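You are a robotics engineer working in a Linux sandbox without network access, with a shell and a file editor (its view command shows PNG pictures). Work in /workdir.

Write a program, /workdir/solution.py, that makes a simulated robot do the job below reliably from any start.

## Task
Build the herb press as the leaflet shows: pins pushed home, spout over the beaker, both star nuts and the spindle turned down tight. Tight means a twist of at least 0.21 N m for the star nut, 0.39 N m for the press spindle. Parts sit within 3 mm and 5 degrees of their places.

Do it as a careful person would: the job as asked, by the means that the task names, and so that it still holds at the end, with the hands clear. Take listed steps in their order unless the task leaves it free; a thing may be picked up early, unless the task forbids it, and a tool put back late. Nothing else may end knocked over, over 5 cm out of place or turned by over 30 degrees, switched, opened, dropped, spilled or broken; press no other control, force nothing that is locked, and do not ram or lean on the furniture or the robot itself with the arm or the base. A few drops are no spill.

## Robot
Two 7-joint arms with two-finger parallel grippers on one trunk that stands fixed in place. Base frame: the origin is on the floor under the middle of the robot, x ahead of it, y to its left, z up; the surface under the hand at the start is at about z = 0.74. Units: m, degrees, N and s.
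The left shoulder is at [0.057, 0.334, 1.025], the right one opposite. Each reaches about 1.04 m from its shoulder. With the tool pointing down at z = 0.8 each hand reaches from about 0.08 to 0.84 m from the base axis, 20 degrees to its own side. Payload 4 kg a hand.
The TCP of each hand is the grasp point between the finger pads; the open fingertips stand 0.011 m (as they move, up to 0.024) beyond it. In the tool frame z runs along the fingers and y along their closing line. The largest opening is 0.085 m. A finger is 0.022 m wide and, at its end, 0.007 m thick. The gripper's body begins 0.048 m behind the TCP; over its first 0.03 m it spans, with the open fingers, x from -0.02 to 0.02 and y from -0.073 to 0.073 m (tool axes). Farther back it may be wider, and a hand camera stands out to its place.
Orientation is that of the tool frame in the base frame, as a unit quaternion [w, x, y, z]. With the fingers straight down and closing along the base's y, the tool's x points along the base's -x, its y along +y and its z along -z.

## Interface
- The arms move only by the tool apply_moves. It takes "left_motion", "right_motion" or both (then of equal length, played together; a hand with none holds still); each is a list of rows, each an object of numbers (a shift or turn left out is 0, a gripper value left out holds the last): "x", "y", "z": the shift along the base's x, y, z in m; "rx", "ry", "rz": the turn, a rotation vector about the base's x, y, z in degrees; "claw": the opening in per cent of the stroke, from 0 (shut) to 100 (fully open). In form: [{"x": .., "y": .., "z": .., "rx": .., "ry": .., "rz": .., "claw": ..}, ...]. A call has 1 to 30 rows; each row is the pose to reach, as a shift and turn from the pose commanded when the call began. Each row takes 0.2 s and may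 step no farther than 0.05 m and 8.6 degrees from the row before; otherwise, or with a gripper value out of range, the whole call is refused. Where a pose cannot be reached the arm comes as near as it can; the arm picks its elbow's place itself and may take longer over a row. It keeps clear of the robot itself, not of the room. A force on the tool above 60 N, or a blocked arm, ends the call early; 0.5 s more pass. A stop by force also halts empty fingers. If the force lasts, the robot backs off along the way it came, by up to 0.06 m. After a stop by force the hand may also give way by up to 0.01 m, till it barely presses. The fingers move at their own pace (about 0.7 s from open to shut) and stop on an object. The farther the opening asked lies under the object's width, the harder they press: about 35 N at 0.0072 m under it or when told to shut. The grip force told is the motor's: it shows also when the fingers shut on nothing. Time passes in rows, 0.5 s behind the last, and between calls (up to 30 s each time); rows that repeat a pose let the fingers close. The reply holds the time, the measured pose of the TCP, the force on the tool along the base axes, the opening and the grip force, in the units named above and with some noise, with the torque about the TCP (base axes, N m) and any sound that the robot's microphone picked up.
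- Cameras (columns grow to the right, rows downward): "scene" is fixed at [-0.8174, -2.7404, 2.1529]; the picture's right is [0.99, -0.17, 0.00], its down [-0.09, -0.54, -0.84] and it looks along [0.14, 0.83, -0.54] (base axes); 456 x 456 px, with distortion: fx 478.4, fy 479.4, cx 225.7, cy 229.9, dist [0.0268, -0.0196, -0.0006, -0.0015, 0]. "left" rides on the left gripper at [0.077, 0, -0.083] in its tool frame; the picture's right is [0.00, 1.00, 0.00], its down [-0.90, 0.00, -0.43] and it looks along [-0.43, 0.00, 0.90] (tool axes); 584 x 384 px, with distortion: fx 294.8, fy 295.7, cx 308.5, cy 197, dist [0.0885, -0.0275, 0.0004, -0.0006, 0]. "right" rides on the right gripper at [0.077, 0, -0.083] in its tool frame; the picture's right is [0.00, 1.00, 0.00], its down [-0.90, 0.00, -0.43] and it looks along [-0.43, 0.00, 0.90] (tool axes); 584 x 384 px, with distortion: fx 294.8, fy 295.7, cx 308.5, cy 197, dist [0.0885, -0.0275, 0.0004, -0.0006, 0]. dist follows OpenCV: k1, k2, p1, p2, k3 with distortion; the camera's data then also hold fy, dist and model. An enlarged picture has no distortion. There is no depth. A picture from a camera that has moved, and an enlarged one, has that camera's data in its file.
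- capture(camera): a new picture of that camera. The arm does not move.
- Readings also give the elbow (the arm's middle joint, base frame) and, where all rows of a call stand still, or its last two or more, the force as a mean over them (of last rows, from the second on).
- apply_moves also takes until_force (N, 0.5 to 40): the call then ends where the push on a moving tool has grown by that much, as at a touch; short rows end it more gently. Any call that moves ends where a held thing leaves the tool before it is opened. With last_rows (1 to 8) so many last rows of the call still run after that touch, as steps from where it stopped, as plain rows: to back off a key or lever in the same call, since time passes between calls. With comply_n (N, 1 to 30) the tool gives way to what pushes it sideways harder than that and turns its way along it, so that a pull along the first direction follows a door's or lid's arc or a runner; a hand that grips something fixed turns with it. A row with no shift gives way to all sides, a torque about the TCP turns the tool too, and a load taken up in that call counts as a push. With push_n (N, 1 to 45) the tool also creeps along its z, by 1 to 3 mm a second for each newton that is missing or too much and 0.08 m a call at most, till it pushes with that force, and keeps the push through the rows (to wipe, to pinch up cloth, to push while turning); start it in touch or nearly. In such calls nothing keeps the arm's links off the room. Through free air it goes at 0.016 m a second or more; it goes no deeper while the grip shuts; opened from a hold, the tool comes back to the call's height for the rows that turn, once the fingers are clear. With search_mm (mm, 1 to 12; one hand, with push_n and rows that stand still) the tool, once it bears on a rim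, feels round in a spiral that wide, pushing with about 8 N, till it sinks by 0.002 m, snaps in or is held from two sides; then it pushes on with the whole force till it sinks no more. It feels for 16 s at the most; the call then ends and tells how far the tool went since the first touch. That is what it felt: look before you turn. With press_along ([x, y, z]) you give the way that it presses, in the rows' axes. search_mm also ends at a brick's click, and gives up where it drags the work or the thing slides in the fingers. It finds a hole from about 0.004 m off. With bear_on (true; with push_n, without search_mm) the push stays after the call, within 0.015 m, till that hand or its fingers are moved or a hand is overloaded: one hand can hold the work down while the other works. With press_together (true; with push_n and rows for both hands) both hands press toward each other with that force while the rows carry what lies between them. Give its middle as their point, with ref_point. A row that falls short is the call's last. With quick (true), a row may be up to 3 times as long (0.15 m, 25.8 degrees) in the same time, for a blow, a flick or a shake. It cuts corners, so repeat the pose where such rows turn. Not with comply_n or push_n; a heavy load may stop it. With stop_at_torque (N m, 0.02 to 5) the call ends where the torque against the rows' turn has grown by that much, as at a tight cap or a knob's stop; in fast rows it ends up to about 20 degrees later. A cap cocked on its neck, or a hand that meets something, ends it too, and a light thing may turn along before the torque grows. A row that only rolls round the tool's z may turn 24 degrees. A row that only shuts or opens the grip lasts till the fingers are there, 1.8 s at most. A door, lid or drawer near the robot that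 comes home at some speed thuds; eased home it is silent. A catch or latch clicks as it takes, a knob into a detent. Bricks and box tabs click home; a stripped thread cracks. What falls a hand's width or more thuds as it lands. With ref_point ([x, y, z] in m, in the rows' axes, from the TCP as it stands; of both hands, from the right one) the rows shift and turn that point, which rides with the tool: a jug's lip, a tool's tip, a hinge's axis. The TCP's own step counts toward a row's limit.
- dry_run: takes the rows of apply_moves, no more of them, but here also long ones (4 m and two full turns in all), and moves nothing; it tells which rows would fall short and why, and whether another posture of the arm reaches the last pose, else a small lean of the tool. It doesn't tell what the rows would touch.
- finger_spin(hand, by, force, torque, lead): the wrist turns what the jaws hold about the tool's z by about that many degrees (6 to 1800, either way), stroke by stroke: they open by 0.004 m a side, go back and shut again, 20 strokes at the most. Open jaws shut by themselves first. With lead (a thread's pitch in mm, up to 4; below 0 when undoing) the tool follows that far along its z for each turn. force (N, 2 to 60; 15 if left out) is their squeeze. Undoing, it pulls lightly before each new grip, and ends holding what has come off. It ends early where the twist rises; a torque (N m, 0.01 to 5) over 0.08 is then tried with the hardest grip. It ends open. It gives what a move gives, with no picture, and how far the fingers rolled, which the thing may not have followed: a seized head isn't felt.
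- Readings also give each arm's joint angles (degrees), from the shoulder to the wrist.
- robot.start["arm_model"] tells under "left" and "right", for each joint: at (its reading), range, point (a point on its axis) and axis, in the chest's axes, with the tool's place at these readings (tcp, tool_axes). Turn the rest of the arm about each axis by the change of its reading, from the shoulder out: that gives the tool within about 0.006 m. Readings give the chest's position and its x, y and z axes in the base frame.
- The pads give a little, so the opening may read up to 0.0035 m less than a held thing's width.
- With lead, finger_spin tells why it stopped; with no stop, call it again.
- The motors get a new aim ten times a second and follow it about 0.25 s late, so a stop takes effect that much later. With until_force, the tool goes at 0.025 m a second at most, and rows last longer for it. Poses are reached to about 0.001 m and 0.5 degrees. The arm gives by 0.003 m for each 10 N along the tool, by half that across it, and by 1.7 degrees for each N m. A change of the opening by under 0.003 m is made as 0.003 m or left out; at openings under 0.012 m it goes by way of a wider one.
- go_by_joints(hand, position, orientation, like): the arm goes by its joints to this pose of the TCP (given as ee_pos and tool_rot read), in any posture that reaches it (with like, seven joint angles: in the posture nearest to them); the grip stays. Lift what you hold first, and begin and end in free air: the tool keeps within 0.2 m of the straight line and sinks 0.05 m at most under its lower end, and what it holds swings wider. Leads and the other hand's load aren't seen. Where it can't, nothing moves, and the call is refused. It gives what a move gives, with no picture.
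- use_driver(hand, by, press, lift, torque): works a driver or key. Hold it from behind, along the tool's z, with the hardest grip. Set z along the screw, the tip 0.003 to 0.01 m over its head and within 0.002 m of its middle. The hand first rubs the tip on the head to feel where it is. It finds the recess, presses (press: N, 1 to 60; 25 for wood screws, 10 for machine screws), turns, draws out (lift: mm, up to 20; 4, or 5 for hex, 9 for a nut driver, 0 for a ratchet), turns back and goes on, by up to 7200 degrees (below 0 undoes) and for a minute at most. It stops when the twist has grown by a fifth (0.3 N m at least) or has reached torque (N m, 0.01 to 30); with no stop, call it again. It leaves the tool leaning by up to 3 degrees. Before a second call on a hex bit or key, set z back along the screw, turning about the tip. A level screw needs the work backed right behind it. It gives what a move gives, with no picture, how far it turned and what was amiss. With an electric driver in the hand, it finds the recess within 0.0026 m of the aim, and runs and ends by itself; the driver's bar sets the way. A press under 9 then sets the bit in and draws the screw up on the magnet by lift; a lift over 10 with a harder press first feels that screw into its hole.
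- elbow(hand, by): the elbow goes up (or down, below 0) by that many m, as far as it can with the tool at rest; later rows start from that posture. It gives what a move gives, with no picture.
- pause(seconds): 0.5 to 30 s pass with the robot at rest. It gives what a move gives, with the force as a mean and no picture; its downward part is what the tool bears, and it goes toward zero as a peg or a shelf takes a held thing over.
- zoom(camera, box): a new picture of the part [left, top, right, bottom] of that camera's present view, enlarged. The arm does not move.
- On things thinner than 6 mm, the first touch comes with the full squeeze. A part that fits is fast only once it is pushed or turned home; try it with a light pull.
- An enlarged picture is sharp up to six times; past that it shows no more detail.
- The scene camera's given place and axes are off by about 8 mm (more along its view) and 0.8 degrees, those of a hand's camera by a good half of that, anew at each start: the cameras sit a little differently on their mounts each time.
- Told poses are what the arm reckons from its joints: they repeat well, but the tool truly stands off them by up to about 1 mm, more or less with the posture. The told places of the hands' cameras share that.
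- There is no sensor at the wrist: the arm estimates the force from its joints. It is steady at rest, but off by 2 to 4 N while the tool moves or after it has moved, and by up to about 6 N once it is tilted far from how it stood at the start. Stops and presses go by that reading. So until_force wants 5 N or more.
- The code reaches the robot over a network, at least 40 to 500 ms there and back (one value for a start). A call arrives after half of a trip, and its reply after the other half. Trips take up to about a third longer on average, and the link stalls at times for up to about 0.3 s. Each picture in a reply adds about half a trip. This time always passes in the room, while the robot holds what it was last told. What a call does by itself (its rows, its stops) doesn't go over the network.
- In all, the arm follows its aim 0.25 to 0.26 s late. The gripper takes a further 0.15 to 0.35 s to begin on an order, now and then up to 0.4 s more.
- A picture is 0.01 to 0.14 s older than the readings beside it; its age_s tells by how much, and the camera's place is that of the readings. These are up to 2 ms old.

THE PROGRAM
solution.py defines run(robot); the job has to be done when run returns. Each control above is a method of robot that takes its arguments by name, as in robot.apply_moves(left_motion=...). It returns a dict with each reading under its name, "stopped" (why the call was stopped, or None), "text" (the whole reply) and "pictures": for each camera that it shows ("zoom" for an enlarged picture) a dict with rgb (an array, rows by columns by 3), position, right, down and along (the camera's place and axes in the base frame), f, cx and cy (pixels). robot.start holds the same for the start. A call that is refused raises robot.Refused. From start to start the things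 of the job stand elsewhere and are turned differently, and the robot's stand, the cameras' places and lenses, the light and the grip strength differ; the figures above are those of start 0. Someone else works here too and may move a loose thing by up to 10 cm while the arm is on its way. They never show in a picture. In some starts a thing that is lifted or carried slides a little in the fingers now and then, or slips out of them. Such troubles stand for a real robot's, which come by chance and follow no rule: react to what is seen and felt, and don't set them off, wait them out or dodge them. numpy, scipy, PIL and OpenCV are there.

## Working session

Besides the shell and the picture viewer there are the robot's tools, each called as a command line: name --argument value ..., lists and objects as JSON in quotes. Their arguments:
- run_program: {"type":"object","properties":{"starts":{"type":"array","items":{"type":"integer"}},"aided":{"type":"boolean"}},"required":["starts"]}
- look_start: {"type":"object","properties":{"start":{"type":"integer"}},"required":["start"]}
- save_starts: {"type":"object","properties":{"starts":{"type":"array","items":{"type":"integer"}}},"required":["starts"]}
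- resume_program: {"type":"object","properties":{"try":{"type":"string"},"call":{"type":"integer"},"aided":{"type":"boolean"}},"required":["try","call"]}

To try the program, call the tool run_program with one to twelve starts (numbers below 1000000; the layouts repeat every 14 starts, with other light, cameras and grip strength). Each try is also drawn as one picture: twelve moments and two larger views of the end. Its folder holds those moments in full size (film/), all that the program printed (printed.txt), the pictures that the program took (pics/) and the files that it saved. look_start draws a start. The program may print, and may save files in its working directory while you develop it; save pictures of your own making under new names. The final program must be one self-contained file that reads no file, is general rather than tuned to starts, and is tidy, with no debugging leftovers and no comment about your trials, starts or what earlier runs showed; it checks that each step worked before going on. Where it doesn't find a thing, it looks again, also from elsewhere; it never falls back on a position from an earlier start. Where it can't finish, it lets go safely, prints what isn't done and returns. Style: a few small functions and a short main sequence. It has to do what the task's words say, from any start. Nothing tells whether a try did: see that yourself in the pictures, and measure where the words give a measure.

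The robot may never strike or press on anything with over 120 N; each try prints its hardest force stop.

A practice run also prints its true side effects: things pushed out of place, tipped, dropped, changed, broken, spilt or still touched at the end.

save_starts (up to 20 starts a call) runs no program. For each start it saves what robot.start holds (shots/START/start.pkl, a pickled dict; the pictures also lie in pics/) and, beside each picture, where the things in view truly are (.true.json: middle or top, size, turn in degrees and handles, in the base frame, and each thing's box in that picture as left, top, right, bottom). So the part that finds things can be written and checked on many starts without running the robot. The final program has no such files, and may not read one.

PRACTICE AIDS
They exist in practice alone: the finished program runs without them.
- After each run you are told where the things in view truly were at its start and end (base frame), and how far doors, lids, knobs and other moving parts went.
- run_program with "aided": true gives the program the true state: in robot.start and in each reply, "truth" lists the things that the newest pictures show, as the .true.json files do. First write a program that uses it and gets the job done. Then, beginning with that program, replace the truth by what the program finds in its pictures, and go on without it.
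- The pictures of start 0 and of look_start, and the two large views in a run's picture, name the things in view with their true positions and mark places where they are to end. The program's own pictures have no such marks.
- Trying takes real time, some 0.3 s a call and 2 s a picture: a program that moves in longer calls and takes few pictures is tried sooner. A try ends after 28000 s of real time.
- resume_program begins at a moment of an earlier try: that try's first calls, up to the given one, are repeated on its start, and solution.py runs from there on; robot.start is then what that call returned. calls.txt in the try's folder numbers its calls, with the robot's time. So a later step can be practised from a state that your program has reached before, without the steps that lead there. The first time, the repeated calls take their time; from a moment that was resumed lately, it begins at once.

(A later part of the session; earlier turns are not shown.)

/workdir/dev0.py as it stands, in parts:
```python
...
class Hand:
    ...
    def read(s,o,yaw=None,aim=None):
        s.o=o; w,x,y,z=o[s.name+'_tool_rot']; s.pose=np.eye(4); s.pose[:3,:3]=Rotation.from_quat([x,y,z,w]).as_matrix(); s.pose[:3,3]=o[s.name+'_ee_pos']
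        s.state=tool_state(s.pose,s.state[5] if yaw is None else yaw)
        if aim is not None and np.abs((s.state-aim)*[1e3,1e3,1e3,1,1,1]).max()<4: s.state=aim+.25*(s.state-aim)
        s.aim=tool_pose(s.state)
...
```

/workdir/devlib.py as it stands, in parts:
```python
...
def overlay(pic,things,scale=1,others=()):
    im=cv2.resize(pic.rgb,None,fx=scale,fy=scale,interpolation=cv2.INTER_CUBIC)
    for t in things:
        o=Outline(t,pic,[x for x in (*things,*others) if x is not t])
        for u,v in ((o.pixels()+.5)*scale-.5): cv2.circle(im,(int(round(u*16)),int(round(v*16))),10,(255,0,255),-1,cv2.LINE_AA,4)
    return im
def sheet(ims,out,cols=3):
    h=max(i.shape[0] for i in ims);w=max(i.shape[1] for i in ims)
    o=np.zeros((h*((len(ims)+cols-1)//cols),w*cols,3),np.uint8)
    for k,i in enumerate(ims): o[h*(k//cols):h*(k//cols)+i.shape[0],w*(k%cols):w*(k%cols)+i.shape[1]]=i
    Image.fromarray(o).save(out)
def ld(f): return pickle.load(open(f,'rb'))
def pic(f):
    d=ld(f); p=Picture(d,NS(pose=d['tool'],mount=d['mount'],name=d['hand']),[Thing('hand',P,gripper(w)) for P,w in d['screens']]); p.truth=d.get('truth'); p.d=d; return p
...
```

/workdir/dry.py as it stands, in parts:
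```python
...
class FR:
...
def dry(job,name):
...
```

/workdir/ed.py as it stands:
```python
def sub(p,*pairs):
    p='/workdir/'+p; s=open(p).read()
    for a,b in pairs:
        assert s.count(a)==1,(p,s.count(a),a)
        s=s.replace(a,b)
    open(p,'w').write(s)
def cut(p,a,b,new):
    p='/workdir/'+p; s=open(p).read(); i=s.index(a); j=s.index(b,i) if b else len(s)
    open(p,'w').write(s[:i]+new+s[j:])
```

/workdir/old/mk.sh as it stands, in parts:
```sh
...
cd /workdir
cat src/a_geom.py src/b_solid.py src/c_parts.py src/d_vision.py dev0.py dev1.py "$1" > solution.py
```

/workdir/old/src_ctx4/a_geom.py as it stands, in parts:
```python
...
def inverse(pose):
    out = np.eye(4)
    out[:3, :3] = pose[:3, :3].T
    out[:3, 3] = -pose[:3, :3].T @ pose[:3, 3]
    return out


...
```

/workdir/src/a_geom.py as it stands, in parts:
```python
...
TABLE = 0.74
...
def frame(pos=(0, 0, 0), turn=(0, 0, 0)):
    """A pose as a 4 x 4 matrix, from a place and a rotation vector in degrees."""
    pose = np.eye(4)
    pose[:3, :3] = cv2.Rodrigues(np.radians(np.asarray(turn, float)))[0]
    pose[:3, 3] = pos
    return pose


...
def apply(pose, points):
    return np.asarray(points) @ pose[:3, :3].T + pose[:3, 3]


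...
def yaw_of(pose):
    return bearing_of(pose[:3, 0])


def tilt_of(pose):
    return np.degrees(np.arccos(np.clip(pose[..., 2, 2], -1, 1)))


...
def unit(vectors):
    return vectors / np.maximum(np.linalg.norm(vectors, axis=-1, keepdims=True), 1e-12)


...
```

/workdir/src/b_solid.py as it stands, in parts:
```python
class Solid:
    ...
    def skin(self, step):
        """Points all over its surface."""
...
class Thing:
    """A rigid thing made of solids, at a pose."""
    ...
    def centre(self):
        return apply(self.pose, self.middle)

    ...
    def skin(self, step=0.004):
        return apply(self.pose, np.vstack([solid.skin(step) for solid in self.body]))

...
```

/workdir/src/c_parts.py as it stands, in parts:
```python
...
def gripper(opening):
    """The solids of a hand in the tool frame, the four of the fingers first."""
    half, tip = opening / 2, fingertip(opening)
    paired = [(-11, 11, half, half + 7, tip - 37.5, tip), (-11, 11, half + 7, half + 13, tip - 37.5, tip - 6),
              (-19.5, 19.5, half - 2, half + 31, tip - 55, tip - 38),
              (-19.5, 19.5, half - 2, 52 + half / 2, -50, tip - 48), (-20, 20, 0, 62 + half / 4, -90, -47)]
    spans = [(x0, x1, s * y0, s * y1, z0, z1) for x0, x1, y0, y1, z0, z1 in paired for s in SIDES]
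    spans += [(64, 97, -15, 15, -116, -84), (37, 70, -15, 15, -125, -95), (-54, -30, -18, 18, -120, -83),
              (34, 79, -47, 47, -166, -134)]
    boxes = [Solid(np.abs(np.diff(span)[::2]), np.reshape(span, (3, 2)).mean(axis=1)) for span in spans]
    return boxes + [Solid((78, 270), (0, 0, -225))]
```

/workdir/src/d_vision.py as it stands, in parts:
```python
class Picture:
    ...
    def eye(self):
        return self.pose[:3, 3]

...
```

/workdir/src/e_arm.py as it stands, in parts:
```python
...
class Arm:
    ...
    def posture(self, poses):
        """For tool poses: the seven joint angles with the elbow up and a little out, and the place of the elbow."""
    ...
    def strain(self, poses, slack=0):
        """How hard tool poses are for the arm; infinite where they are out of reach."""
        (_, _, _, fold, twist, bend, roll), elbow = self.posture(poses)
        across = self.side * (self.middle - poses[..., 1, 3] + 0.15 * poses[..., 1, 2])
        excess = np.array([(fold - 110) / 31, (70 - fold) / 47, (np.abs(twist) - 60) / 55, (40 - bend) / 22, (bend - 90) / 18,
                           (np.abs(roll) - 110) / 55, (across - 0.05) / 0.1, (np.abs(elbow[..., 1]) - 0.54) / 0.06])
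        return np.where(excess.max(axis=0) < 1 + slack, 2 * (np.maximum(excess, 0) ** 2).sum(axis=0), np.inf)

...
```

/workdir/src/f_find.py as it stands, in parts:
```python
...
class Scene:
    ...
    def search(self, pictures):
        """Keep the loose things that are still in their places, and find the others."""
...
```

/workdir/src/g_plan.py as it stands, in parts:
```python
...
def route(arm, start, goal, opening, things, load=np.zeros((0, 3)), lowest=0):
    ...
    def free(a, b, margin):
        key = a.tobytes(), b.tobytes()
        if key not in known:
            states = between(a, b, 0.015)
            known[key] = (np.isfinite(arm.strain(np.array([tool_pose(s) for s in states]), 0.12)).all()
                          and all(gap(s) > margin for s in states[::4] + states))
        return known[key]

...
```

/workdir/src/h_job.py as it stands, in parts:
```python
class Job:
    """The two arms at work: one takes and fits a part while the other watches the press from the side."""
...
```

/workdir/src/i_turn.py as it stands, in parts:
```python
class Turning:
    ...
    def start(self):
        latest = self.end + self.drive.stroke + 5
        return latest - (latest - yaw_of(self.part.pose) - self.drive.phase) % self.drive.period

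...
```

```bash
cd /workdir && cat dry.py dev_log.py lg.sh par.sh sf.py; ls scenes runs t; nproc; free -g
```

```text
"""dev: kinematic dry run of the whole job on saved scenes; checks reach, winding and collisions of every state"""
exec(open('/workdir/devlib.py').read())
import os
np.set_printoptions(precision=2)
V=int(os.environ.get('V',0))
class FR:
    Refused=KeyError
    def __init__(s,st): s.start=st
def make(layout,things=None):
    job=Job(FR(ld(f'/workdir/shots/{layout}/start.pkl'))); L=things or ld(f'/workdir/scenes/{layout}.pkl')
    job.scene.base.pose=L[0][1]; job.scene.things+=[Thing(k,p) for k,p in L[1:]]
    for a in job.arms:
        a.middle=L[0][1][1,3]; a.job=job; a.state=np.array([.47,.4*a.side,1.1,0,-25,180*a.side]); a.opening=85; put(a,a.state)
    job.bad=set(); job.what=''; return job
def put(a,s):
    a.state=np.array(s); a.pose=tool_pose(s); a.hand=Thing('hand',a.pose,gripper(round(a.opening))); a.joints=a.posture(a.pose)[0]
    if a.load: a.load.pose=a.pose@inverse(a.grasp)
def go(a,*goals,step=.04,turn=8,opening=None,**o):
    job=a.job
    if opening is not None:
        a.opening=min(opening,85)
        if opening<a.__dict__.get('width',0): a.opening=a.width
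    for s in [s for p,q in zip((a.state,*goals),goals) for s in between(p,q,max(step,.01),8)]:
        old=a.joints; put(a,s); q=a.joints
        if np.abs(q-old).max()>45: job.bad.add(job.what+' JUMP')
        if not np.isfinite(a.strain(a.pose,.13)): job.bad.add(job.what+' STRAIN')
        if room(a.pose,round(a.opening),[job.other(a).hand])<.01: job.bad.add(job.what+' HANDS')
        if not a.__dict__.get('turning') and room(a.pose,round(a.opening),[t for t in job.scene.things if t is not a.load and t is not a.__dict__.get('aim')])<0: job.bad.add(job.what+' HIT')
    if 'stop_at_torque' in o:
        a.n=a.__dict__.get('n',0)+1
        if a.n%5==0: return 'torque'
Arm.go=go; Arm.settle_elbow=lambda a,most=0:None; Arm.press=lambda *a,**k:None
Job.confirm=lambda *a:None; Job.observe=lambda *a,**k:None
_take=Job.take
def take(job,plan,*a):
    plan.arm.width=plan.grip.width; plan.arm.aim=plan.part; arm=plan.arm
    q=[arm.state_for(p@plan.grasp) for p in (plan.part.pose,plan.target)]; tilt=max(np.hypot(*s[3:5]) for s in q)
    if V or plan.cost>12 or job.what.startswith('prep'): print('   %-14s %-8s %-5s w%d cost %.1f'%(job.what,plan.part.kind,arm.name,plan.grip.width,plan.cost),(plan.part.place[:2]*1000).round(),q[0][3:].round(),arm.posture(tool_pose(q[0]))[0][3:].round(),'->',(plan.target[:2,3]*1000).round(),q[1][3:].round(),arm.posture(tool_pose(q[1]))[0][3:].round(),flush=True)
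    _take(job,plan,*a)
Job.take=take
def insert(job,arm,step,target): arm.go(tool_state(target@arm.grasp,arm.state[5])); return True
Job.insert=insert
_lay=Job.lay_down
def lay(job,arm,target): _lay(job,arm,along_z(4)@target)
Job.lay_down=lay
def wring(t): t.part.pose=frame(-STEPS[len(t.arm.job.scene.built)-1].thread/1000*UP)@t.part.pose; t.arm.job.lean=(t.arm.name,t.lean,round(t.cost(),1)); return True
Turning.wring=wring
def dry(job,name):
    t0=time.time(); print(name,flush=True)
    try:
        job.what='prep'; job.prepare(); t1=time.time()
        for k,step in enumerate(STEPS):
            job.what='%d%s'%(k,step.kind); job.mount(step)
            if step.thread:
                job.what+=' turn'
                for a in job.arms: a.aim=job.scene.built[-1]; a.width=29*(step.kind=='nut')
                tighten(job,step)
                if V or job.lean[2]>6: print('   ',job.what,job.lean)
        for a in job.arms: job.park(a)
        print('   ok %.0f+%.0fs'%(t1-t0,time.time()-t1),sorted(job.bad),flush=True); return True
    except Failed as e: print('   FAILED',job.what,e,sorted(job.bad),'%.0fs'%(time.time()-t0),flush=True)
if __name__=='__main__':
    for s in sys.argv[1:]: dry(make(int(s)),'layout '+s)


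# ---- development only: saves every picture and fit, logs calls
import pickle as _pickle, time as _time, traceback as _tb
np.set_printoptions(precision=2, suppress=True, linewidth=200)
_S = dict(n=0, t=0, calls=0, fits=0, truth=None, el=[9, -9])
_KIND={'steel upright':'upright','locking pin':'pin','small beaker':'beaker','juice pan':'pan','perforated basket':'basket','pressure plate':'plate','press crossbar':'crossbar','star nut':'nut','press spindle':'spindle','drilled rest':'rest','herb press base':'base','pin cradle':'cradle','leaflet':'leaflet'}
def _log(*a): print('[c%d t%d p%d]' % (_S['calls'], _S['t'], _S['n'] - 1), *a)
class _Robot:
    def __init__(s, r): s.r = r; s.start = r.start; s.Refused = r.Refused
    def __getattr__(s, n):
        def f(**k):
            _S['calls'] += 1
            try: o = getattr(s.r, n)(**k)
            except s.r.Refused as e: _log('REFUSED', n, str(e)[:150]); raise
            _S['t'] = o.get('time', _S['t']); _S['last'] = o
            if n != 'zoom': _S['joints'] = [o.get(h + '_joint angles') for h in ('left', 'right')]
            opts = {a: b for a, b in k.items() if 'motion' not in a and a != 'press_along'}
            if o.get('stopped') and not ('until_force' in k and 'as much as was asked' in o['stopped']): _log('stop', opts, str(o['stopped'])[:20 if 'as much as was asked' in o['stopped'] else 250])
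            elif 'search_mm' in k: _log('search', [l for l in o['text'].split('\n') if not l.startswith(('left_', 'right_', 'time', 'chest'))])
            for key in o:
                if 'sound' in key and o[key]: _log('SOUND', o[key])
            if 'back' in o['text'].split('time:')[0]: _log('TEXT', o['text'].split('time:')[0][:300])
            if 'left_elbow' in o:
                _S['el'] = [min(_S['el'][0], o['left_elbow'][1], -o['right_elbow'][1]), max(_S['el'][1], o['left_elbow'][1], -o['right_elbow'][1])]
                for h in ('left', 'right'):
                    j = o[h + '_joint angles']
                    if h + '_motion' in k and (abs(j[6]) > 173 or abs(j[4]) > 150 or not 5 < j[5] < 115 or j[3] > 143.5): _log('JOINTS', h, j)
            return o
        return f
_look = Arm.look
def _saved_look(self, *a, **k):
    p = _look(self, *a, **k); o = _S['last']
    d = dict(o['pictures']['zoom']); d.update(tool=self.pose, mount=self.mount, hand=self.name, width=self.opening / 1000,
        screens=[(t.pose, round(t.solids[0].pose[1, 3] * 2000 - 7)) for t in p.screens], truth=o.get('truth'))
    p.number = _S['n']; _pickle.dump(d, open(f"p{_S['n']:03d}.pkl", 'wb')); _S['n'] += 1
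    return p
Arm.look = _saved_look
_fit = fit
def fit(things, pictures, plays, others, *reach):
    before = [(t.kind, t.pose) for t in things]; pb = [p.pose for p in pictures]
    out = _fit(things, pictures, plays, others, *reach); _S['shares'] = dict(zip(things, out))
    if len(pictures) < 3:
        ix = {m: ('t', things.index(m)) if m in things else ('p', pictures.index(m)) for pl in plays for m in pl.axes}
        _pickle.dump(dict(before=before, after=[(t.kind, t.pose) for t in things], others=[(t.kind, t.pose) for t in others], shares=out, reach=reach,
            plays=[(pl.spread, [(ix[m], ax) for m, ax in pl.axes.items()]) for pl in plays],
            pics=[(p.number, b, p.pose) for p, b in zip(pictures, pb)]), open(f"f{pictures[0].number:03d}.pkl", 'wb'))
    return out
def _d(a, b): m = inverse(a) @ b; return np.r_[m[:3, 3] * 1000, turn_of(m)].round(1)
def _wrap(cls, name, after):
    old = getattr(cls, name)
    def new(self, *a, **k):
        pre = [x.pose for x in a if isinstance(x, Thing)]; t0 = _time.process_time()
        try: out = old(self, *a, **k)
        except Failed as e: _log('FAILED in', name, ':', e, {t.kind: round(float(s), 2) for t, s in _S.get('shares', {}).items()} if name in ('observe', 'confirm') else ''); raise
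        after(self, out, pre, _time.process_time() - t0, *a); return out
    setattr(cls, name, new)
_wrap(Job, 'confirm', lambda j, o, pre, dt, arm, part: _log(' confirm %.2f' % _S['shares'][part], _d(pre[0], part.pose), 'w%.1f' % arm.opening))
_wrap(Job, 'observe', lambda j, o, pre, dt, arm, part, *a: _log(' observe %.2f base %.2f' % (_S['shares'][part], _S['shares'][j.scene.base]), _d(pre[0], part.pose), 'base', j.scene.base.place[:2] * 1000, round(yaw_of(j.scene.base.pose), 2)))
_wrap(Job, 'plan', lambda j, o, pre, dt, step: _log('PLAN', step.kind, o.arm.name, 'w', o.grip.width, o.part.place[:2] * 1000, o.arm.state_for(o.part.pose @ o.grasp)[3:].round(), o.arm.state_for(o.target @ o.grasp)[3:].round(), 'cost %.1f cpu %.1f' % (o.cost, dt)))
_wrap(Job, 'insert', lambda j, o, pre, dt, arm, step, target: _log(' insert', o, _d(target, arm.load.pose), 'F', arm.force))
_wrap(Job, 'mount', lambda j, o, pre, dt, step: _log('SEATED', step.kind, _d(j.scene.base.pose @ step.seat, j.scene.built[-1].pose), 'cpu %.0f' % dt))
_wrap(Job, 'calibrate', lambda j, o, pre, dt, *a: _log('mounts', [np.r_[a.mount[:3, 3] * 1000, turn_of(a.mount)] for a in j.arms], _S['shares'].values()))
_wrap(Scene, 'search', lambda s, o, pre, dt, *a: _log('found %.0fs' % dt, ' '.join('%s(%d,%d)' % (t.kind, *(t.place[:2] * 1000)) for t in s.things if t not in s.built)))
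_wrap(Turning, 'wring', lambda t, o, pre, dt: _log(' wring', o, 'yaw %.0f M %.2f w %.1f' % (t.arm.state[5], t.arm.moment[2], t.arm.opening)))
_wrap(Turning, 'stroke', lambda t, o, pre, dt, floor: o and _log('TIGHT', t.part.kind, t.arm.name, 'lean', t.lean, 'over floor %.1f' % ((t.part.place[2] - floor) * 1000)))
_run = run
def run(robot):
    try: _run(_Robot(robot))
    except Exception: _log(_tb.format_exc()[-500:])
    _log('END elbows', _S['el'], 'cpu %.0f' % _time.process_time())
#!/bin/bash
# lg.sh RUNPREFIX [pattern]: troubles in the logs
for d in runs/$1*/; do echo "== $d"; grep -E "${2:-Trouble|JOINTS|search|SOUND|TEXT|REFUSED|stop \{\}|insert False|wring|TIGHT|END}" $d/printed.txt | sed -e 's/; the commanded pose.*//' | cut -c1-${3:-150} | awk '{k=$0; sub(/^\[[^]]*\]/,"",k); if (seen[k]++<1) print}'; done
#!/bin/bash
# dev: par.sh script args... : runs the args split over two processes
s=$1; shift; a=(); b=(); i=0; for x in "$@"; do if ((i%2)); then b+=($x); else a+=($x); fi; i=$((i+1)); done
export OMP_NUM_THREADS=1 OPENBLAS_NUM_THREADS=1
python3 $s "${a[@]}" > /tmp/o1.txt 2>&1 & python3 $s "${b[@]}" > /tmp/o2.txt 2>&1; wait; cat /tmp/o1.txt /tmp/o2.txt
exec(open('/workdir/devlib.py').read())
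import os
run=[d for d in sorted(os.listdir('/workdir/runs')) if d.startswith(sys.argv[1])][0]
a=sys.argv[2:]; sc=1
if a[0]=='-s': sc=float(a[1]); a=a[2:]
ims=[]
for n in map(int,a):
    ims+=showfit(run,n,sc) if os.path.exists(f'/workdir/runs/{run}/f{n:03d}.pkl') else [cv2.resize(ld(f'/workdir/runs/{run}/p{n:03d}.pkl')['rgb'],None,fx=sc,fy=sc)]
sheet(ims,'/workdir/v/a.png',2 if len(ims)<=4 and sc>=1 else 3 if len(ims)<=6 else 4)
runs:
002_start5
003_start0
004_start0
005_start0
006_start5
007_start0
007_start3
008_start0
009_start0
010_start0
011_start0
012_start0
013_start0
014_start0
015_start0
016_start0
017_start0
018_start0
019_start0
020_start0
021_start18
021_start25
022_start18
023_start0
024_start0
024_start1
024_start3
024_start5
025_start0
026_start1
027_start1
028_start30
028_start32
028_start34
028_start35
028_start36
028_start37
028_start38
028_start39
028_start40
028_start41

scenes:
0.pkl
1.pkl
10.pkl
11.pkl
12.pkl
13.pkl
2.pkl
3.pkl
4.pkl
5.pkl
6.pkl
7.pkl
8.pkl
9.pkl

t:
1.py
10.py
11.py
12.py
13.py
2.py
20.py
21.py
3.py
30.py
31.py
32.py
33.py
4.py
5.py
6.py
7.py
8.py
9.py
bare.py
2
               total        used        free      shared  buff/cache   available
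Mem:               3           0           3           0           0           3
Swap:              0           0           0
```

View /workdir/start0/pics/000_scene.png

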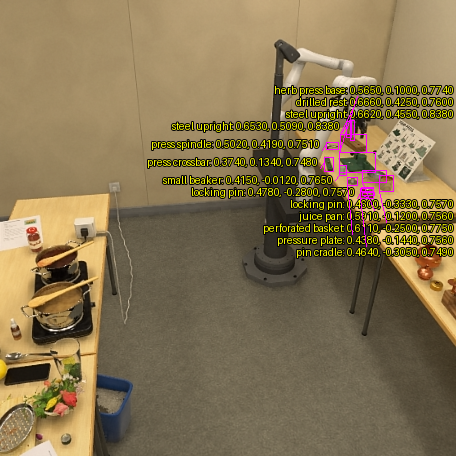

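```bash
cd /workdir && cat devlib.py | head -60; ls v; ls runs/024_start0 | grep -v pkl
```

```text
import pickle,glob,sys,time,re
from PIL import Image
for f in sorted(glob.glob('/workdir/src/*.py')): exec(compile(open(f).read(),f,'exec'))
from types import SimpleNamespace as NS
np.set_printoptions(precision=4,suppress=True,linewidth=170)
def overlay(pic,things,scale=1,others=()):
    im=cv2.resize(pic.rgb,None,fx=scale,fy=scale,interpolation=cv2.INTER_CUBIC)
    for t in things:
        o=Outline(t,pic,[x for x in (*things,*others) if x is not t])
        for u,v in ((o.pixels()+.5)*scale-.5): cv2.circle(im,(int(round(u*16)),int(round(v*16))),10,(255,0,255),-1,cv2.LINE_AA,4)
    return im
def sheet(ims,out,cols=3):
    h=max(i.shape[0] for i in ims);w=max(i.shape[1] for i in ims)
    o=np.zeros((h*((len(ims)+cols-1)//cols),w*cols,3),np.uint8)
    for k,i in enumerate(ims): o[h*(k//cols):h*(k//cols)+i.shape[0],w*(k%cols):w*(k%cols)+i.shape[1]]=i
    Image.fromarray(o).save(out)
def ld(f): return pickle.load(open(f,'rb'))
def pic(f):
    d=ld(f); p=Picture(d,NS(pose=d['tool'],mount=d['mount'],name=d['hand']),[Thing('hand',P,gripper(w)) for P,w in d['screens']]); p.truth=d.get('truth'); p.d=d; return p
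def pics(run): return [pic(f) for f in sorted(glob.glob(f'/workdir/runs/{run}/p[0-9]*.pkl'))]
KIND={'steel upright':'upright','locking pin':'pin','small beaker':'beaker','juice pan':'pan','perforated basket':'basket','pressure plate':'plate','press crossbar':'crossbar','star nut':'nut','press spindle':'spindle','drilled rest':'rest','herb press base':'base','pin cradle':'cradle','leaflet':'leaflet'}
def true_pose(t):
    k=KIND[t['name']]; x,y,z=t['centre']; P=yawed(t['yaw']+90,(x,y,TABLE))
    if k=='base': return P@frame((.0325,0,0))
    if k=='pan': return P@frame((.0165,0,0))
    if k=='upright': return P@frame((0,0,.008))
    if k=='pin': return P@frame((-.006,0,.0173),(0,-90,0))
    if k=='spindle' and t['tilt']>45: return P@frame((0,0,.0105),(0,-85,0))@frame((0,0,-.0445))
    return P
def truths(ts):
    out=[]
    for t in ts:
        k=KIND[t['name']]; P=true_pose(t)
        if not any(o.kind==k and np.linalg.norm(o.place-P[:3,3])<.02 for o in out): out.append(Thing(k,P))
    return out
def loadfit(run,n):
    f=ld(f'/workdir/runs/{run}/f{n:03d}.pkl'); P=[pic(f'/workdir/runs/{run}/p{k:03d}.pkl') for k,_,_ in f['pics']]
    return f,P
def showfit(run,n,scale=1):
    f,P=loadfit(run,n); T=[Thing(k,p) for k,p in f['after']]; O=[Thing(k,p) for k,p in f['others']]
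    for p,(_,b,a) in zip(P,f['pics']): p.pose=a
    return [overlay(p,T,scale,O) for p in P]
def refit(run,n,**kw):
    f,P=loadfit(run,n); T=[Thing(k,p) for k,p in f['before']]; O=[Thing(k,p) for k,p in f['others']]
    for p,(_,b,a) in zip(P,f['pics']): p.pose=b
    plays=[]
    for spread,members in f['plays']:
        pl=Play([],[0]*6); pl.spread=spread; pl.axes={(T if w=='t' else P)[i]:ax for (w,i),ax in members}; plays.append(pl)
    return T,P,plays,O,f
def shapefit(kind,make,x0,cases,rounds=4,prior=1.0,reach=.001,show=True):
    """cases: list of (T,P,plays,O); joint Gauss-Newton over the shape's parameters and all plays"""
    x=np.array(x0,float)
    def put(x):
        S=make(*x)
        for T,*_ in cases:
            for t in T:
                if t.kind==kind: t.solids=S; t.body=[s for s in S if not s.mark]
    for r in range(rounds):
        put(x); N=np.eye(len(x))/prior**2; b=(np.array(x0)-x)/prior**2; sh=[]
        for T,P,plays,O in cases:
a.png
b.png
starts0.png
starts1.png
starts2.png
calls.txt
film
film.png
pics
printed.txt
solution.py
```

```bash
cd /workdir && cat > /tmp/c1.py <<'E'
exec(open('/workdir/dry.py').read().split("if __name__")[0])
for L in range(14):
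    st=ld(f'/workdir/shots/{L}/start.pkl'); j=Job(FR(st))
    out=[]
    for a in j.arms:
        m=st['arm_model'][a.name]
        out.append((round(a.posture(a.pose)[0][3]-a.joints[3],1),a.joints[3]))
    print(L,out,st['chest position'])
print(st['arm_model']['left'])
E
python3 /tmp/c1.py; grep -h JOINTS runs/024*/printed.txt | head -20
```

```text
0 [(np.float64(1.4), 84.4), (np.float64(0.9), 80.4)] [-0.0001, 0.0, 1.0248]
1 [(np.float64(0.9), 92.7), (np.float64(1.3), 78.0)] [-0.0002, -0.0, 1.0248]
2 [(np.float64(1.7), 88.6), (np.float64(1.2), 82.3)] [-0.0001, 0.0, 1.0249]
3 [(np.float64(0.6), 81.0), (np.float64(1.5), 86.0)] [-0.0001, -0.0, 1.0247]
4 [(np.float64(1.1), 85.4), (np.float64(1.3), 89.0)] [0.0, -0.0001, 1.0247]
5 [(np.float64(1.0), 81.8), (np.float64(1.5), 83.7)] [-0.0001, 0.0002, 1.0246]
6 [(np.float64(0.9), 73.4), (np.float64(1.6), 85.1)] [-0.0001, -0.0, 1.0249]
7 [(np.float64(1.0), 83.0), (np.float64(1.5), 87.1)] [0.0, -0.0, 1.0248]
8 [(np.float64(0.7), 51.3), (np.float64(1.7), 90.3)] [-0.0, 0.0003, 1.0249]
9 [(np.float64(1.2), 77.7), (np.float64(1.5), 80.0)] [-0.0002, 0.0001, 1.0248]
10 [(np.float64(1.2), 75.2), (np.float64(1.6), 86.7)] [-0.0, 0.0001, 1.0248]
11 [(np.float64(0.6), 79.1), (np.float64(-1.3), 88.1)] [-0.0, 0.0, 1.0248]
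12 [(np.float64(1.2), 78.0), (np.float64(1.6), 93.0)] [-0.0001, 0.0001, 1.0249]
13 [(np.float64(1.7), 90.2), (np.float64(1.2), 85.3)] [0.0, 0.0, 1.0251]
{'at': [-37.01, 35.2, -76.26, 90.25, 34.46, 81.94, 138.13], 'range': [[-175.0, 175.0], [-126.0, 126.0], [-175.0, 175.0], [2.0, 145.0], [-175.0, 175.0], [-117.0, 117.0], [-175.0, 175.0]], 'point': [[0.06, 0.33, -0.1284], [0.0568, 0.3343, 0.0], [0.1498, 0.4124, 0.1719], [0.2435, 0.4811, 0.3474], [0.3941, 0.3393, 0.3217], [0.4721, 0.2692, 0.3068], [0.472, 0.2691, 0.1394]], 'axis': [[0.0, 0.0, -1.0], [-0.602, 0.7985, 0.0], [0.4603, 0.347, 0.8172], [0.4909, 0.6675, -0.5599], [0.7378, -0.6603, -0.1404], [0.667, 0.7451, 0.0003], [0.0001, 0.0004, -1.0]], 'slides': [False, False, False, False, False, False, False], 'tcp': [0.472, 0.2692, -0.0027], 'tool_axes': [[-1.0, -0.0007, -0.0001], [-0.0007, 1.0, 0.0004], [0.0001, 0.0004, -1.0]]}
[c449 t759 p109] JOINTS right [-137.5, -35.7, -146.0, 85.7, -21.5, 65.6, 175.5]
[c450 t761 p109] JOINTS right [-131.8, -33.3, -147.8, 105.6, -23.7, 48.2, 175.8]
[c453 t765 p110] JOINTS right [-135.6, -37.0, -153.4, 107.3, -23.8, 41.8, 175.5]
[c456 t769 p111] JOINTS right [-138.8, -39.5, -158.5, 109.2, -23.3, 35.7, 175.3]
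[c457 t771 p111] JOINTS right [-138.8, -39.5, -158.4, 109.2, -23.3, 35.7, 175.3]
[c460 t774 p112] JOINTS right [-137.5, -36.7, -156.6, 108.1, -21.7, 39.5, 174.0]
[c461 t775 p112] JOINTS right [-137.6, -36.7, -156.6, 108.2, -21.7, 39.5, 174.0]
[c929 t1819 p149] JOINTS left [-102.4, -105.1, -37.8, 122.1, -120.8, 103.3, 175.2]
[c930 t1820 p149] JOINTS left [-114.9, -113.1, -16.7, 118.9, -129.4, 117.4, 175.1]
[c931 t1822 p149] JOINTS left [-115.0, -113.1, -16.9, 119.2, -129.4, 117.5, 175.4]
```

```bash
cd /workdir && cat > /tmp/c2.py <<'E'
exec(open('/workdir/dry.py').read().split("if __name__")[0])
st=ld(f'/workdir/shots/0/start.pkl'); j=Job(FR(st)); a=j.arms[0]; m=st['arm_model']['left']
def fk(q):
    T=np.eye(4)
    for p,ax,d in zip(m['point'],m['axis'],np.array(q)-m['at']):
        T=T@frame(p,unit(np.array(ax))*d)@frame(-np.array(p))
    P=np.eye(4);P[:3,:3]=np.array(m['tool_axes']).T;P[:3,3]=m['tcp']
    return frame(st['chest position'])@T@P
for j4 in (20,25,60,100,130,140,145):
  for q0 in ([-36,30,-60,0,26,80,155],[-60,-30,-100,0,60,100,100],[30,10,-90,0,-50,60,0]):
    q=np.array(q0,float);q[3]=j4
    print(j4,round(a.posture(fk(q))[0][3],1),end=' | ')
  print()
E
python3 /tmp/c2.py
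```

```text
20 21.7 | 20 21.7 | 20 21.7 | 
25 26.7 | 25 26.7 | 25 26.7 | 
60 61.5 | 60 61.7 | 60 61.6 | 
100 101.5 | 100 101.6 | 100 101.5 | 
130 131.4 | 130 131.6 | 130 131.5 | 
140 141.4 | 140 141.6 | 140 141.5 | 
145 146.4 | 145 146.6 | 145 146.5 | 
```

```bash
cd /workdir && python3 - <<'E'
from ed import *
sub('src/e_arm.py',('(fold - 110) / 31','(fold - 110) / 34'))
sub('src/g_plan.py',('for s in states]), 0.12)','for s in states]), 0.06)'))
E
sed -i 's/a.strain(a.pose,.13)/a.strain(a.pose,.07)/' dry.py
time ./par.sh dry.py 0 1 2 3 4 5 6 7 8 9 10 11 12 13
```

```text
layout 0
   prep           spindle  left  w16 cost 1.4 [545. 409.] [  2.  -1. 161.] [105.  48.  45. -13.] -> [364. 271.] [-2. -0. 11.] [126.  65.  43.  98.]
   ok 22+21s []
layout 2
   prep           spindle  left  w16 cost 2.4 [734. 337.] [ 2.  5. 71.] [39. 27. 79. 96.] -> [499. 564.] [ -1.   5. 101.] [91. 33. 53. 76.]
   ok 17+20s []
layout 4
   ok 16+24s []
layout 6
   ok 11+18s []
layout 8
   prep           spindle  left  w16 cost 2.1 [678. 116.] [  1.  -0. 175.] [ 38.  27.  75. -23.] -> [533. 466.] [-1. -1. 55.] [104.  43.  43. 101.]
   11spindle      spindle  left  w16 cost 12.6 [533. 466.] [ 24. -18.  55.] [125. 100.  64.  34.] -> [597. -50.] [-55.  -0.  90.] [ 82. -41.  47. 103.]
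   ok 24+21s []
layout 10
   prep           pan      right w4 cost 3.1 [ 787. -192.] [ -0.  -0. -87.] [43. 26. 73. 71.] -> [ 514. -227.] [   0.    0. -207.] [ 94.  34.  48. -72.]
   FAILED 11spindle no hand can take the spindle as it lies [] 68s
layout 12
   11spindle      spindle  left  w16 cost 12.9 [782. 273.] [ -3. -30. 185.] [ 92.  79.  21. -75.] -> [597.  49.] [-55.  -0. 270.] [ 85. -39.  54. -72.]
   ok 14+22s []
layout 1
   ok 14+20s []
layout 3
   prep           pan      right w4 cost 2.4 [ 752. -261.] [   0.    0. -260.] [  59.   28.   65. -101.] -> [ 703. -305.] [   0.    0. -200.] [ 64.  28.  63. -34.]
   FAILED 11spindle no hand can take the spindle as it lies [] 66s
layout 5
   ok 15+20s []
layout 7
   11spindle      spindle  left  w16 cost 12.7 [759. 462.] [-25. -18. 291.] [ 53.  -7.  56. -79.] -> [647.  50.] [-53. -14. 105.] [ 89. -45.  40. 104.]
   ok 12+19s []
layout 9
   ok 18+26s []
layout 11
   11spindle      spindle  left  w16 cost 12.7 [833. 271.] [ -7. -30. 179.] [ 79.  50.  21. -38.] -> [598. -51.] [-55.   0. 270.] [ 82. -41.  47. -77.]
   ok 16+22s []
layout 13
   prep           spindle  left  w16 cost 1.0 [501. 471.] [ -5.   0. 177.] [93. 28. 47. -1.] -> [487. 509.] [ -2.   4. 117.] [96. 32. 50. 55.]
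   FAILED 8crossbar no hand can take the crossbar as it lies [] 34s
real	4m57.493s
user	9m32.816s
sys	0m1.845s
```

```bash
cd /workdir && cat > top.py <<'E'
"""dev: top views of saved scenes -> v/a.png"""
exec(open('/workdir/devlib.py').read())
def top(things,title=''):
    im=np.full((420,620,3),255,np.uint8)
    px=lambda p:(int(310-p[1]*480),int(420-(p[0]-.25)*480))
    for t in things:
        for p in t.skin(.006):
            c=int(np.clip(200-(p[2]-TABLE)*900,0,200)); cv2.circle(im,px(p),1,(c,c,255-c//2),-1)
    for t in things: cv2.putText(im,t.kind,px(t.centre),0,.35,(200,0,0),1)
    for x in np.arange(.3,1.15,.1): cv2.putText(im,'%.1f'%x,(0,px((x,0))[1]),0,.35,(0,0,0),1)
    for y in np.arange(-.6,.61,.2): cv2.putText(im,'%.1f'%y,(px((0,y))[0]-8,415),0,.35,(0,0,0),1)
    cv2.putText(im,title,(40,15),0,.5,(0,0,0),1)
    return im
if __name__=='__main__':
    sheet([top([Thing(k,p) for k,p in ld(f'/workdir/scenes/{s}.pkl')],s) for s in sys.argv[1:]],'/workdir/v/a.png',2)
E
python3 top.py 3 10 13 8
```

```text
(no output)
```

View /workdir/v/a.png

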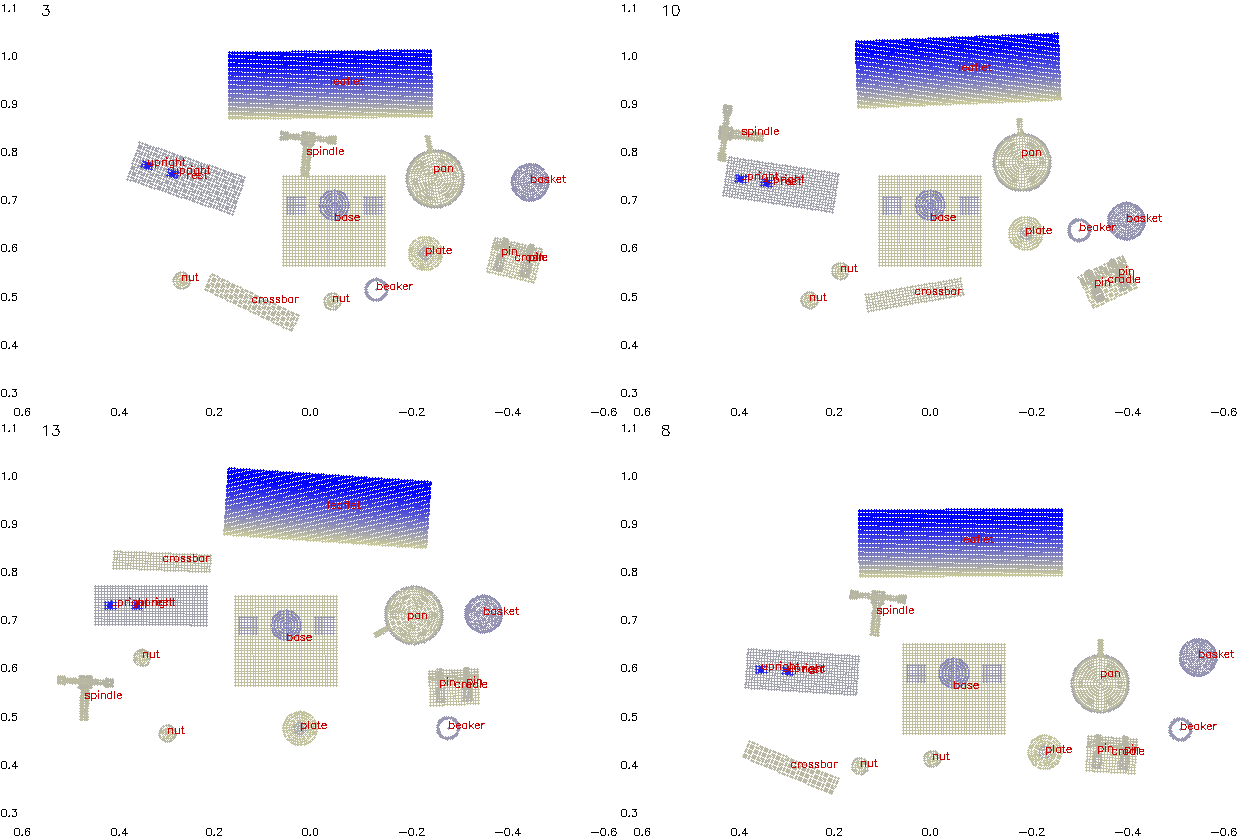

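```bash
cd /workdir && grep -h "confirm" runs/024*/printed.txt | awk '{print}' | sed -e 's/^\[[^]]*\]//' | python3 -c "
import sys,re,numpy as np
v=[[float(x) for x in re.search(r'\[(.*)\]',l).group(1).split()] for l in sys.stdin if '[' in l and 'FAILED' not in l]
v=np.array(v); r=np.linalg.norm(v[:,:3],axis=1); print(len(r),np.percentile(r,[50,80,90,95,100]).round(1))"
cat > /tmp/st.py <<'E'
exec(open('/workdir/devlib.py').read())
from collections import defaultdict
Z=defaultdict(list)
for L in range(14):
    T=[Thing(k,p) for k,p in ld(f'/workdir/scenes/{L}.pkl')]; b=T[0].place
    F=[t for t in T if t.kind not in ('upright','pin')]
    flat=lambda t:t.skin(.004)[:,:2][t.skin(.004)[:,2]<.83]
    from scipy.spatial import cKDTree as K
    P=[flat(t) for t in F]; g=sorted((round(K(P[i]).query(P[j])[0].min()*1000),F[i].kind,F[j].kind) for i in range(len(F)) for j in range(i))
    print(L,(b[:2]*1000).round(),round(yaw_of(T[0].pose)),g[:4])
    for t in T[1:]: Z[t.kind].append(np.r_[(t.centre-b)[:2]*1000,yaw_of(t.pose),tilt_of(t.pose),np.hypot(*t.centre[:2])*1000])
for k,v in Z.items():
    v=np.array(v); print(k,'x',v[:,0].min().round(),v[:,0].max().round(),'y',v[:,1].min().round(),v[:,1].max().round(),'r',v[:,4].min().round(),v[:,4].max().round(),'yaw',sorted(v[:,2].round().astype(int).tolist()) if k in('rest','cradle','crossbar','spindle','pan','leaflet') else '')
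E
python3 /tmp/st.py
```

```text
148 [0.5 0.9 1.3 1.7 2.4]
0 [597. 100.] 0 [(30, 'nut', 'leaflet'), (33, 'basket', 'pan'), (36, 'beaker', 'base'), (41, 'beaker', 'crossbar')]
1 [598. 100.] 0 [(32, 'nut', 'base'), (34, 'pan', 'base'), (40, 'nut', 'rest'), (41, 'nut', 'base')]
2 [647. 100.] 0 [(4, 'spindle', 'rest'), (19, 'crossbar', 'base'), (28, 'plate', 'base'), (32, 'pan', 'base')]
3 [698. -51.] 0 [(0, 'spindle', 'base'), (29, 'beaker', 'base'), (29, 'spindle', 'leaflet'), (35, 'nut', 'crossbar')]
4 [547.  50.] 0 [(19, 'spindle', 'base'), (29, 'nut', 'base'), (32, 'pan', 'base'), (43, 'plate', 'cradle')]
5 [598. -49.] 0 [(0, 'spindle', 'rest'), (36, 'plate', 'cradle'), (42, 'nut', 'base'), (45, 'nut', 'beaker')]
6 [647. -50.] 0 [(31, 'rest', 'leaflet'), (35, 'nut', 'rest'), (38, 'crossbar', 'base'), (38, 'spindle', 'crossbar')]
7 [647.  50.] 0 [(19, 'crossbar', 'base'), (24, 'rest', 'base'), (41, 'pan', 'cradle'), (49, 'spindle', 'rest')]
8 [597. -50.] 0 [(31, 'spindle', 'leaflet'), (37, 'nut', 'base'), (37, 'nut', 'crossbar'), (52, 'pan', 'cradle')]
9 [548.  -0.] 0 [(21, 'nut', 'crossbar'), (26, 'spindle', 'rest'), (30, 'plate', 'base'), (32, 'nut', 'crossbar')]
10 [698.  -0.] 0 [(7, 'spindle', 'rest'), (28, 'crossbar', 'base'), (31, 'pan', 'base'), (36, 'basket', 'cradle')]
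11 [598. -51.] 0 [(37, 'rest', 'base'), (38, 'pan', 'base'), (49, 'spindle', 'leaflet'), (53, 'nut', 'crossbar')]
12 [597.  49.] 0 [(24, 'spindle', 'leaflet'), (28, 'nut', 'base'), (39, 'spindle', 'rest'), (49, 'nut', 'rest')]
13 [697.  50.] 0 [(26, 'beaker', 'cradle'), (31, 'crossbar', 'rest'), (48, 'basket', 'pan'), (53, 'crossbar', 'leaflet')]
leaflet x 173.0 281.0 y -89.0 89.0 r 815.0 979.0 yaw [-5, -4, -3, -3, -2, 0, 0, 1, 2, 3, 4, 4, 5, 7]
rest x -15.0 98.0 y 245.0 329.0 r 651.0 809.0 yaw [-21, -18, -9, -6, -4, -4, -1, -1, 0, 0, 1, 5, 7, 9]
cradle x -181.0 -24.0 y -416.0 -276.0 r 479.0 722.0 yaw [-38, -20, -19, -13, -7, -4, -2, 2, 4, 7, 7, 12, 25, 34]
pan x -66.0 111.0 y -305.0 -190.0 r 592.0 824.0 yaw [-177, -170, -146, -102, -95, -90, -80, -63, -5, -5, 4, 9, 84, 180]
basket x -107.0 156.0 y -523.0 -232.0 r 569.0 900.0 yaw 
crossbar x -224.0 132.0 y 33.0 342.0 r 382.0 885.0 yaw [-179, -165, -93, -29, -23, -2, 8, 10, 16, 154, 156, 168, 170, 177]
upright x -12.0 112.0 y 274.0 413.0 r 661.0 851.0 yaw 
spindle x -204.0 191.0 y -64.0 453.0 r 343.0 931.0 yaw [-173, -169, -145, -141, -123, -44, -42, 47, 52, 125, 132, 134, 148, 155]
plate x -233.0 169.0 y -439.0 38.0 r 375.0 841.0 yaw 
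pin x -179.0 -17.0 y -442.0 -248.0 r 470.0 742.0 yaw 
beaker x -233.0 121.0 y -472.0 -87.0 r 415.0 768.0 yaw 
nut x -226.0 227.0 y -65.0 422.0 r 361.0 873.0 yaw 
```

```bash
cd /workdir && python3 - <<'E'
exec(open('/workdir/top.py').read().split("if __name__")[0])
ims=[]
for L in (0,1,2,4,5,6,7,9,11,12):
    T=[Thing(k,p) for k,p in ld(f'/workdir/scenes/{L}.pkl')]
    ims.append(cv2.resize(top(T,str(L)),None,fx=.66,fy=.66,interpolation=cv2.INTER_AREA))
sheet(ims,'/workdir/v/a.png',3)
E
```

```text
(no output)
```

View /workdir/v/a.png

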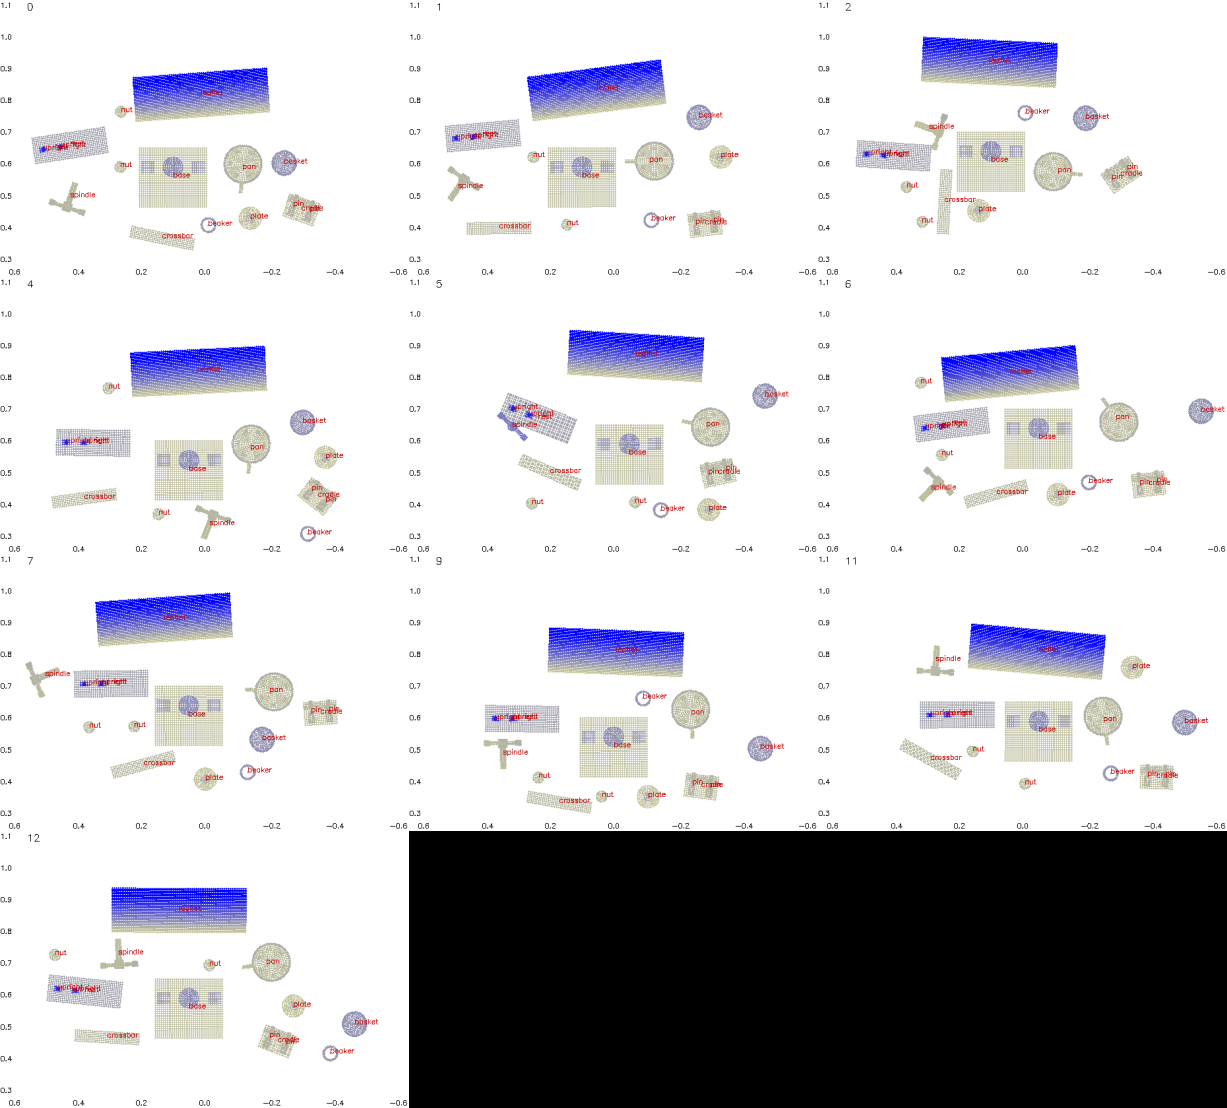

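```bash
cd /workdir && python3 - <<'E'
from ed import *
sub('src/c_parts.py',('''              (-19.5, 19.5, half - 2, half + 31, tip - 55, tip - 38),
              (-19.5, 19.5, half - 2, 52 + half / 2, -50, tip - 48), (-20, 20, 0, 62 + half / 4, -90, -47)]''',
'''              (-19.5, 19.5, half - 2, half + 19, tip - 60, tip - 38), (-14, 14, half + 19, half + 33, tip - 60, tip - 45),
              (-19.5, 19.5, half - 2, 52 + half / 2, -50, tip - 58), (-20, 20, 0, 62 + half / 4, -90, -47)]'''))
E
cat > /tmp/h1.py <<'E'
exec(open('/workdir/devlib.py').read())
import os
out=[]
for run in ('024_start0','024_start1','024_start5'):
  for f in sorted(glob.glob(f'/workdir/runs/{run}/p[0-9]*.pkl')):
    d=ld(f)
    if len(d['screens'])<2: continue
    P,w=d['screens'][1]; cam=d['tool']@d['mount']; v=unit(P[:3,3]-cam[:3,3])
    loc=apply(inverse(cam),apply(P,(0,0,-.025))); u=np.array([d['cx'],d['cy']])+d['f']*loc[:2]/loc[2]
    if loc[2]>0 and 150<u[0]<430 and 110<u[1]<330: out.append((abs(v@P[:3,0]),f,w))
out.sort(reverse=True); print(out[:8])
ims=[];seen=set()
for _,f,w in out:
    if w//8 in seen: continue
    seen.add(w//8); p=pic(f); h=p.screens[1]; p.screens=[]; ims.append(overlay(p,[h],1.2))
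    if len(ims)==4: break
sheet(ims,'/workdir/v/a.png',2)
E
python3 /tmp/h1.py
```

```text
[(np.float64(0.9242393936377972), '/workdir/runs/024_start5/p099.pkl', 24), (np.float64(0.907008905707385), '/workdir/runs/024_start5/p101.pkl', 24), (np.float64(0.9067960286879774), '/workdir/runs/024_start0/p096.pkl', 34), (np.float64(0.9058277332563875), '/workdir/runs/024_start5/p108.pkl', 34), (np.float64(0.9046707474909182), '/workdir/runs/024_start0/p098.pkl', 34), (np.float64(0.9028861145431529), '/workdir/runs/024_start1/p150.pkl', 34), (np.float64(0.8997499197850963), '/workdir/runs/024_start5/p110.pkl', 34), (np.float64(0.8976833674644521), '/workdir/runs/024_start1/p152.pkl', 34)]
```

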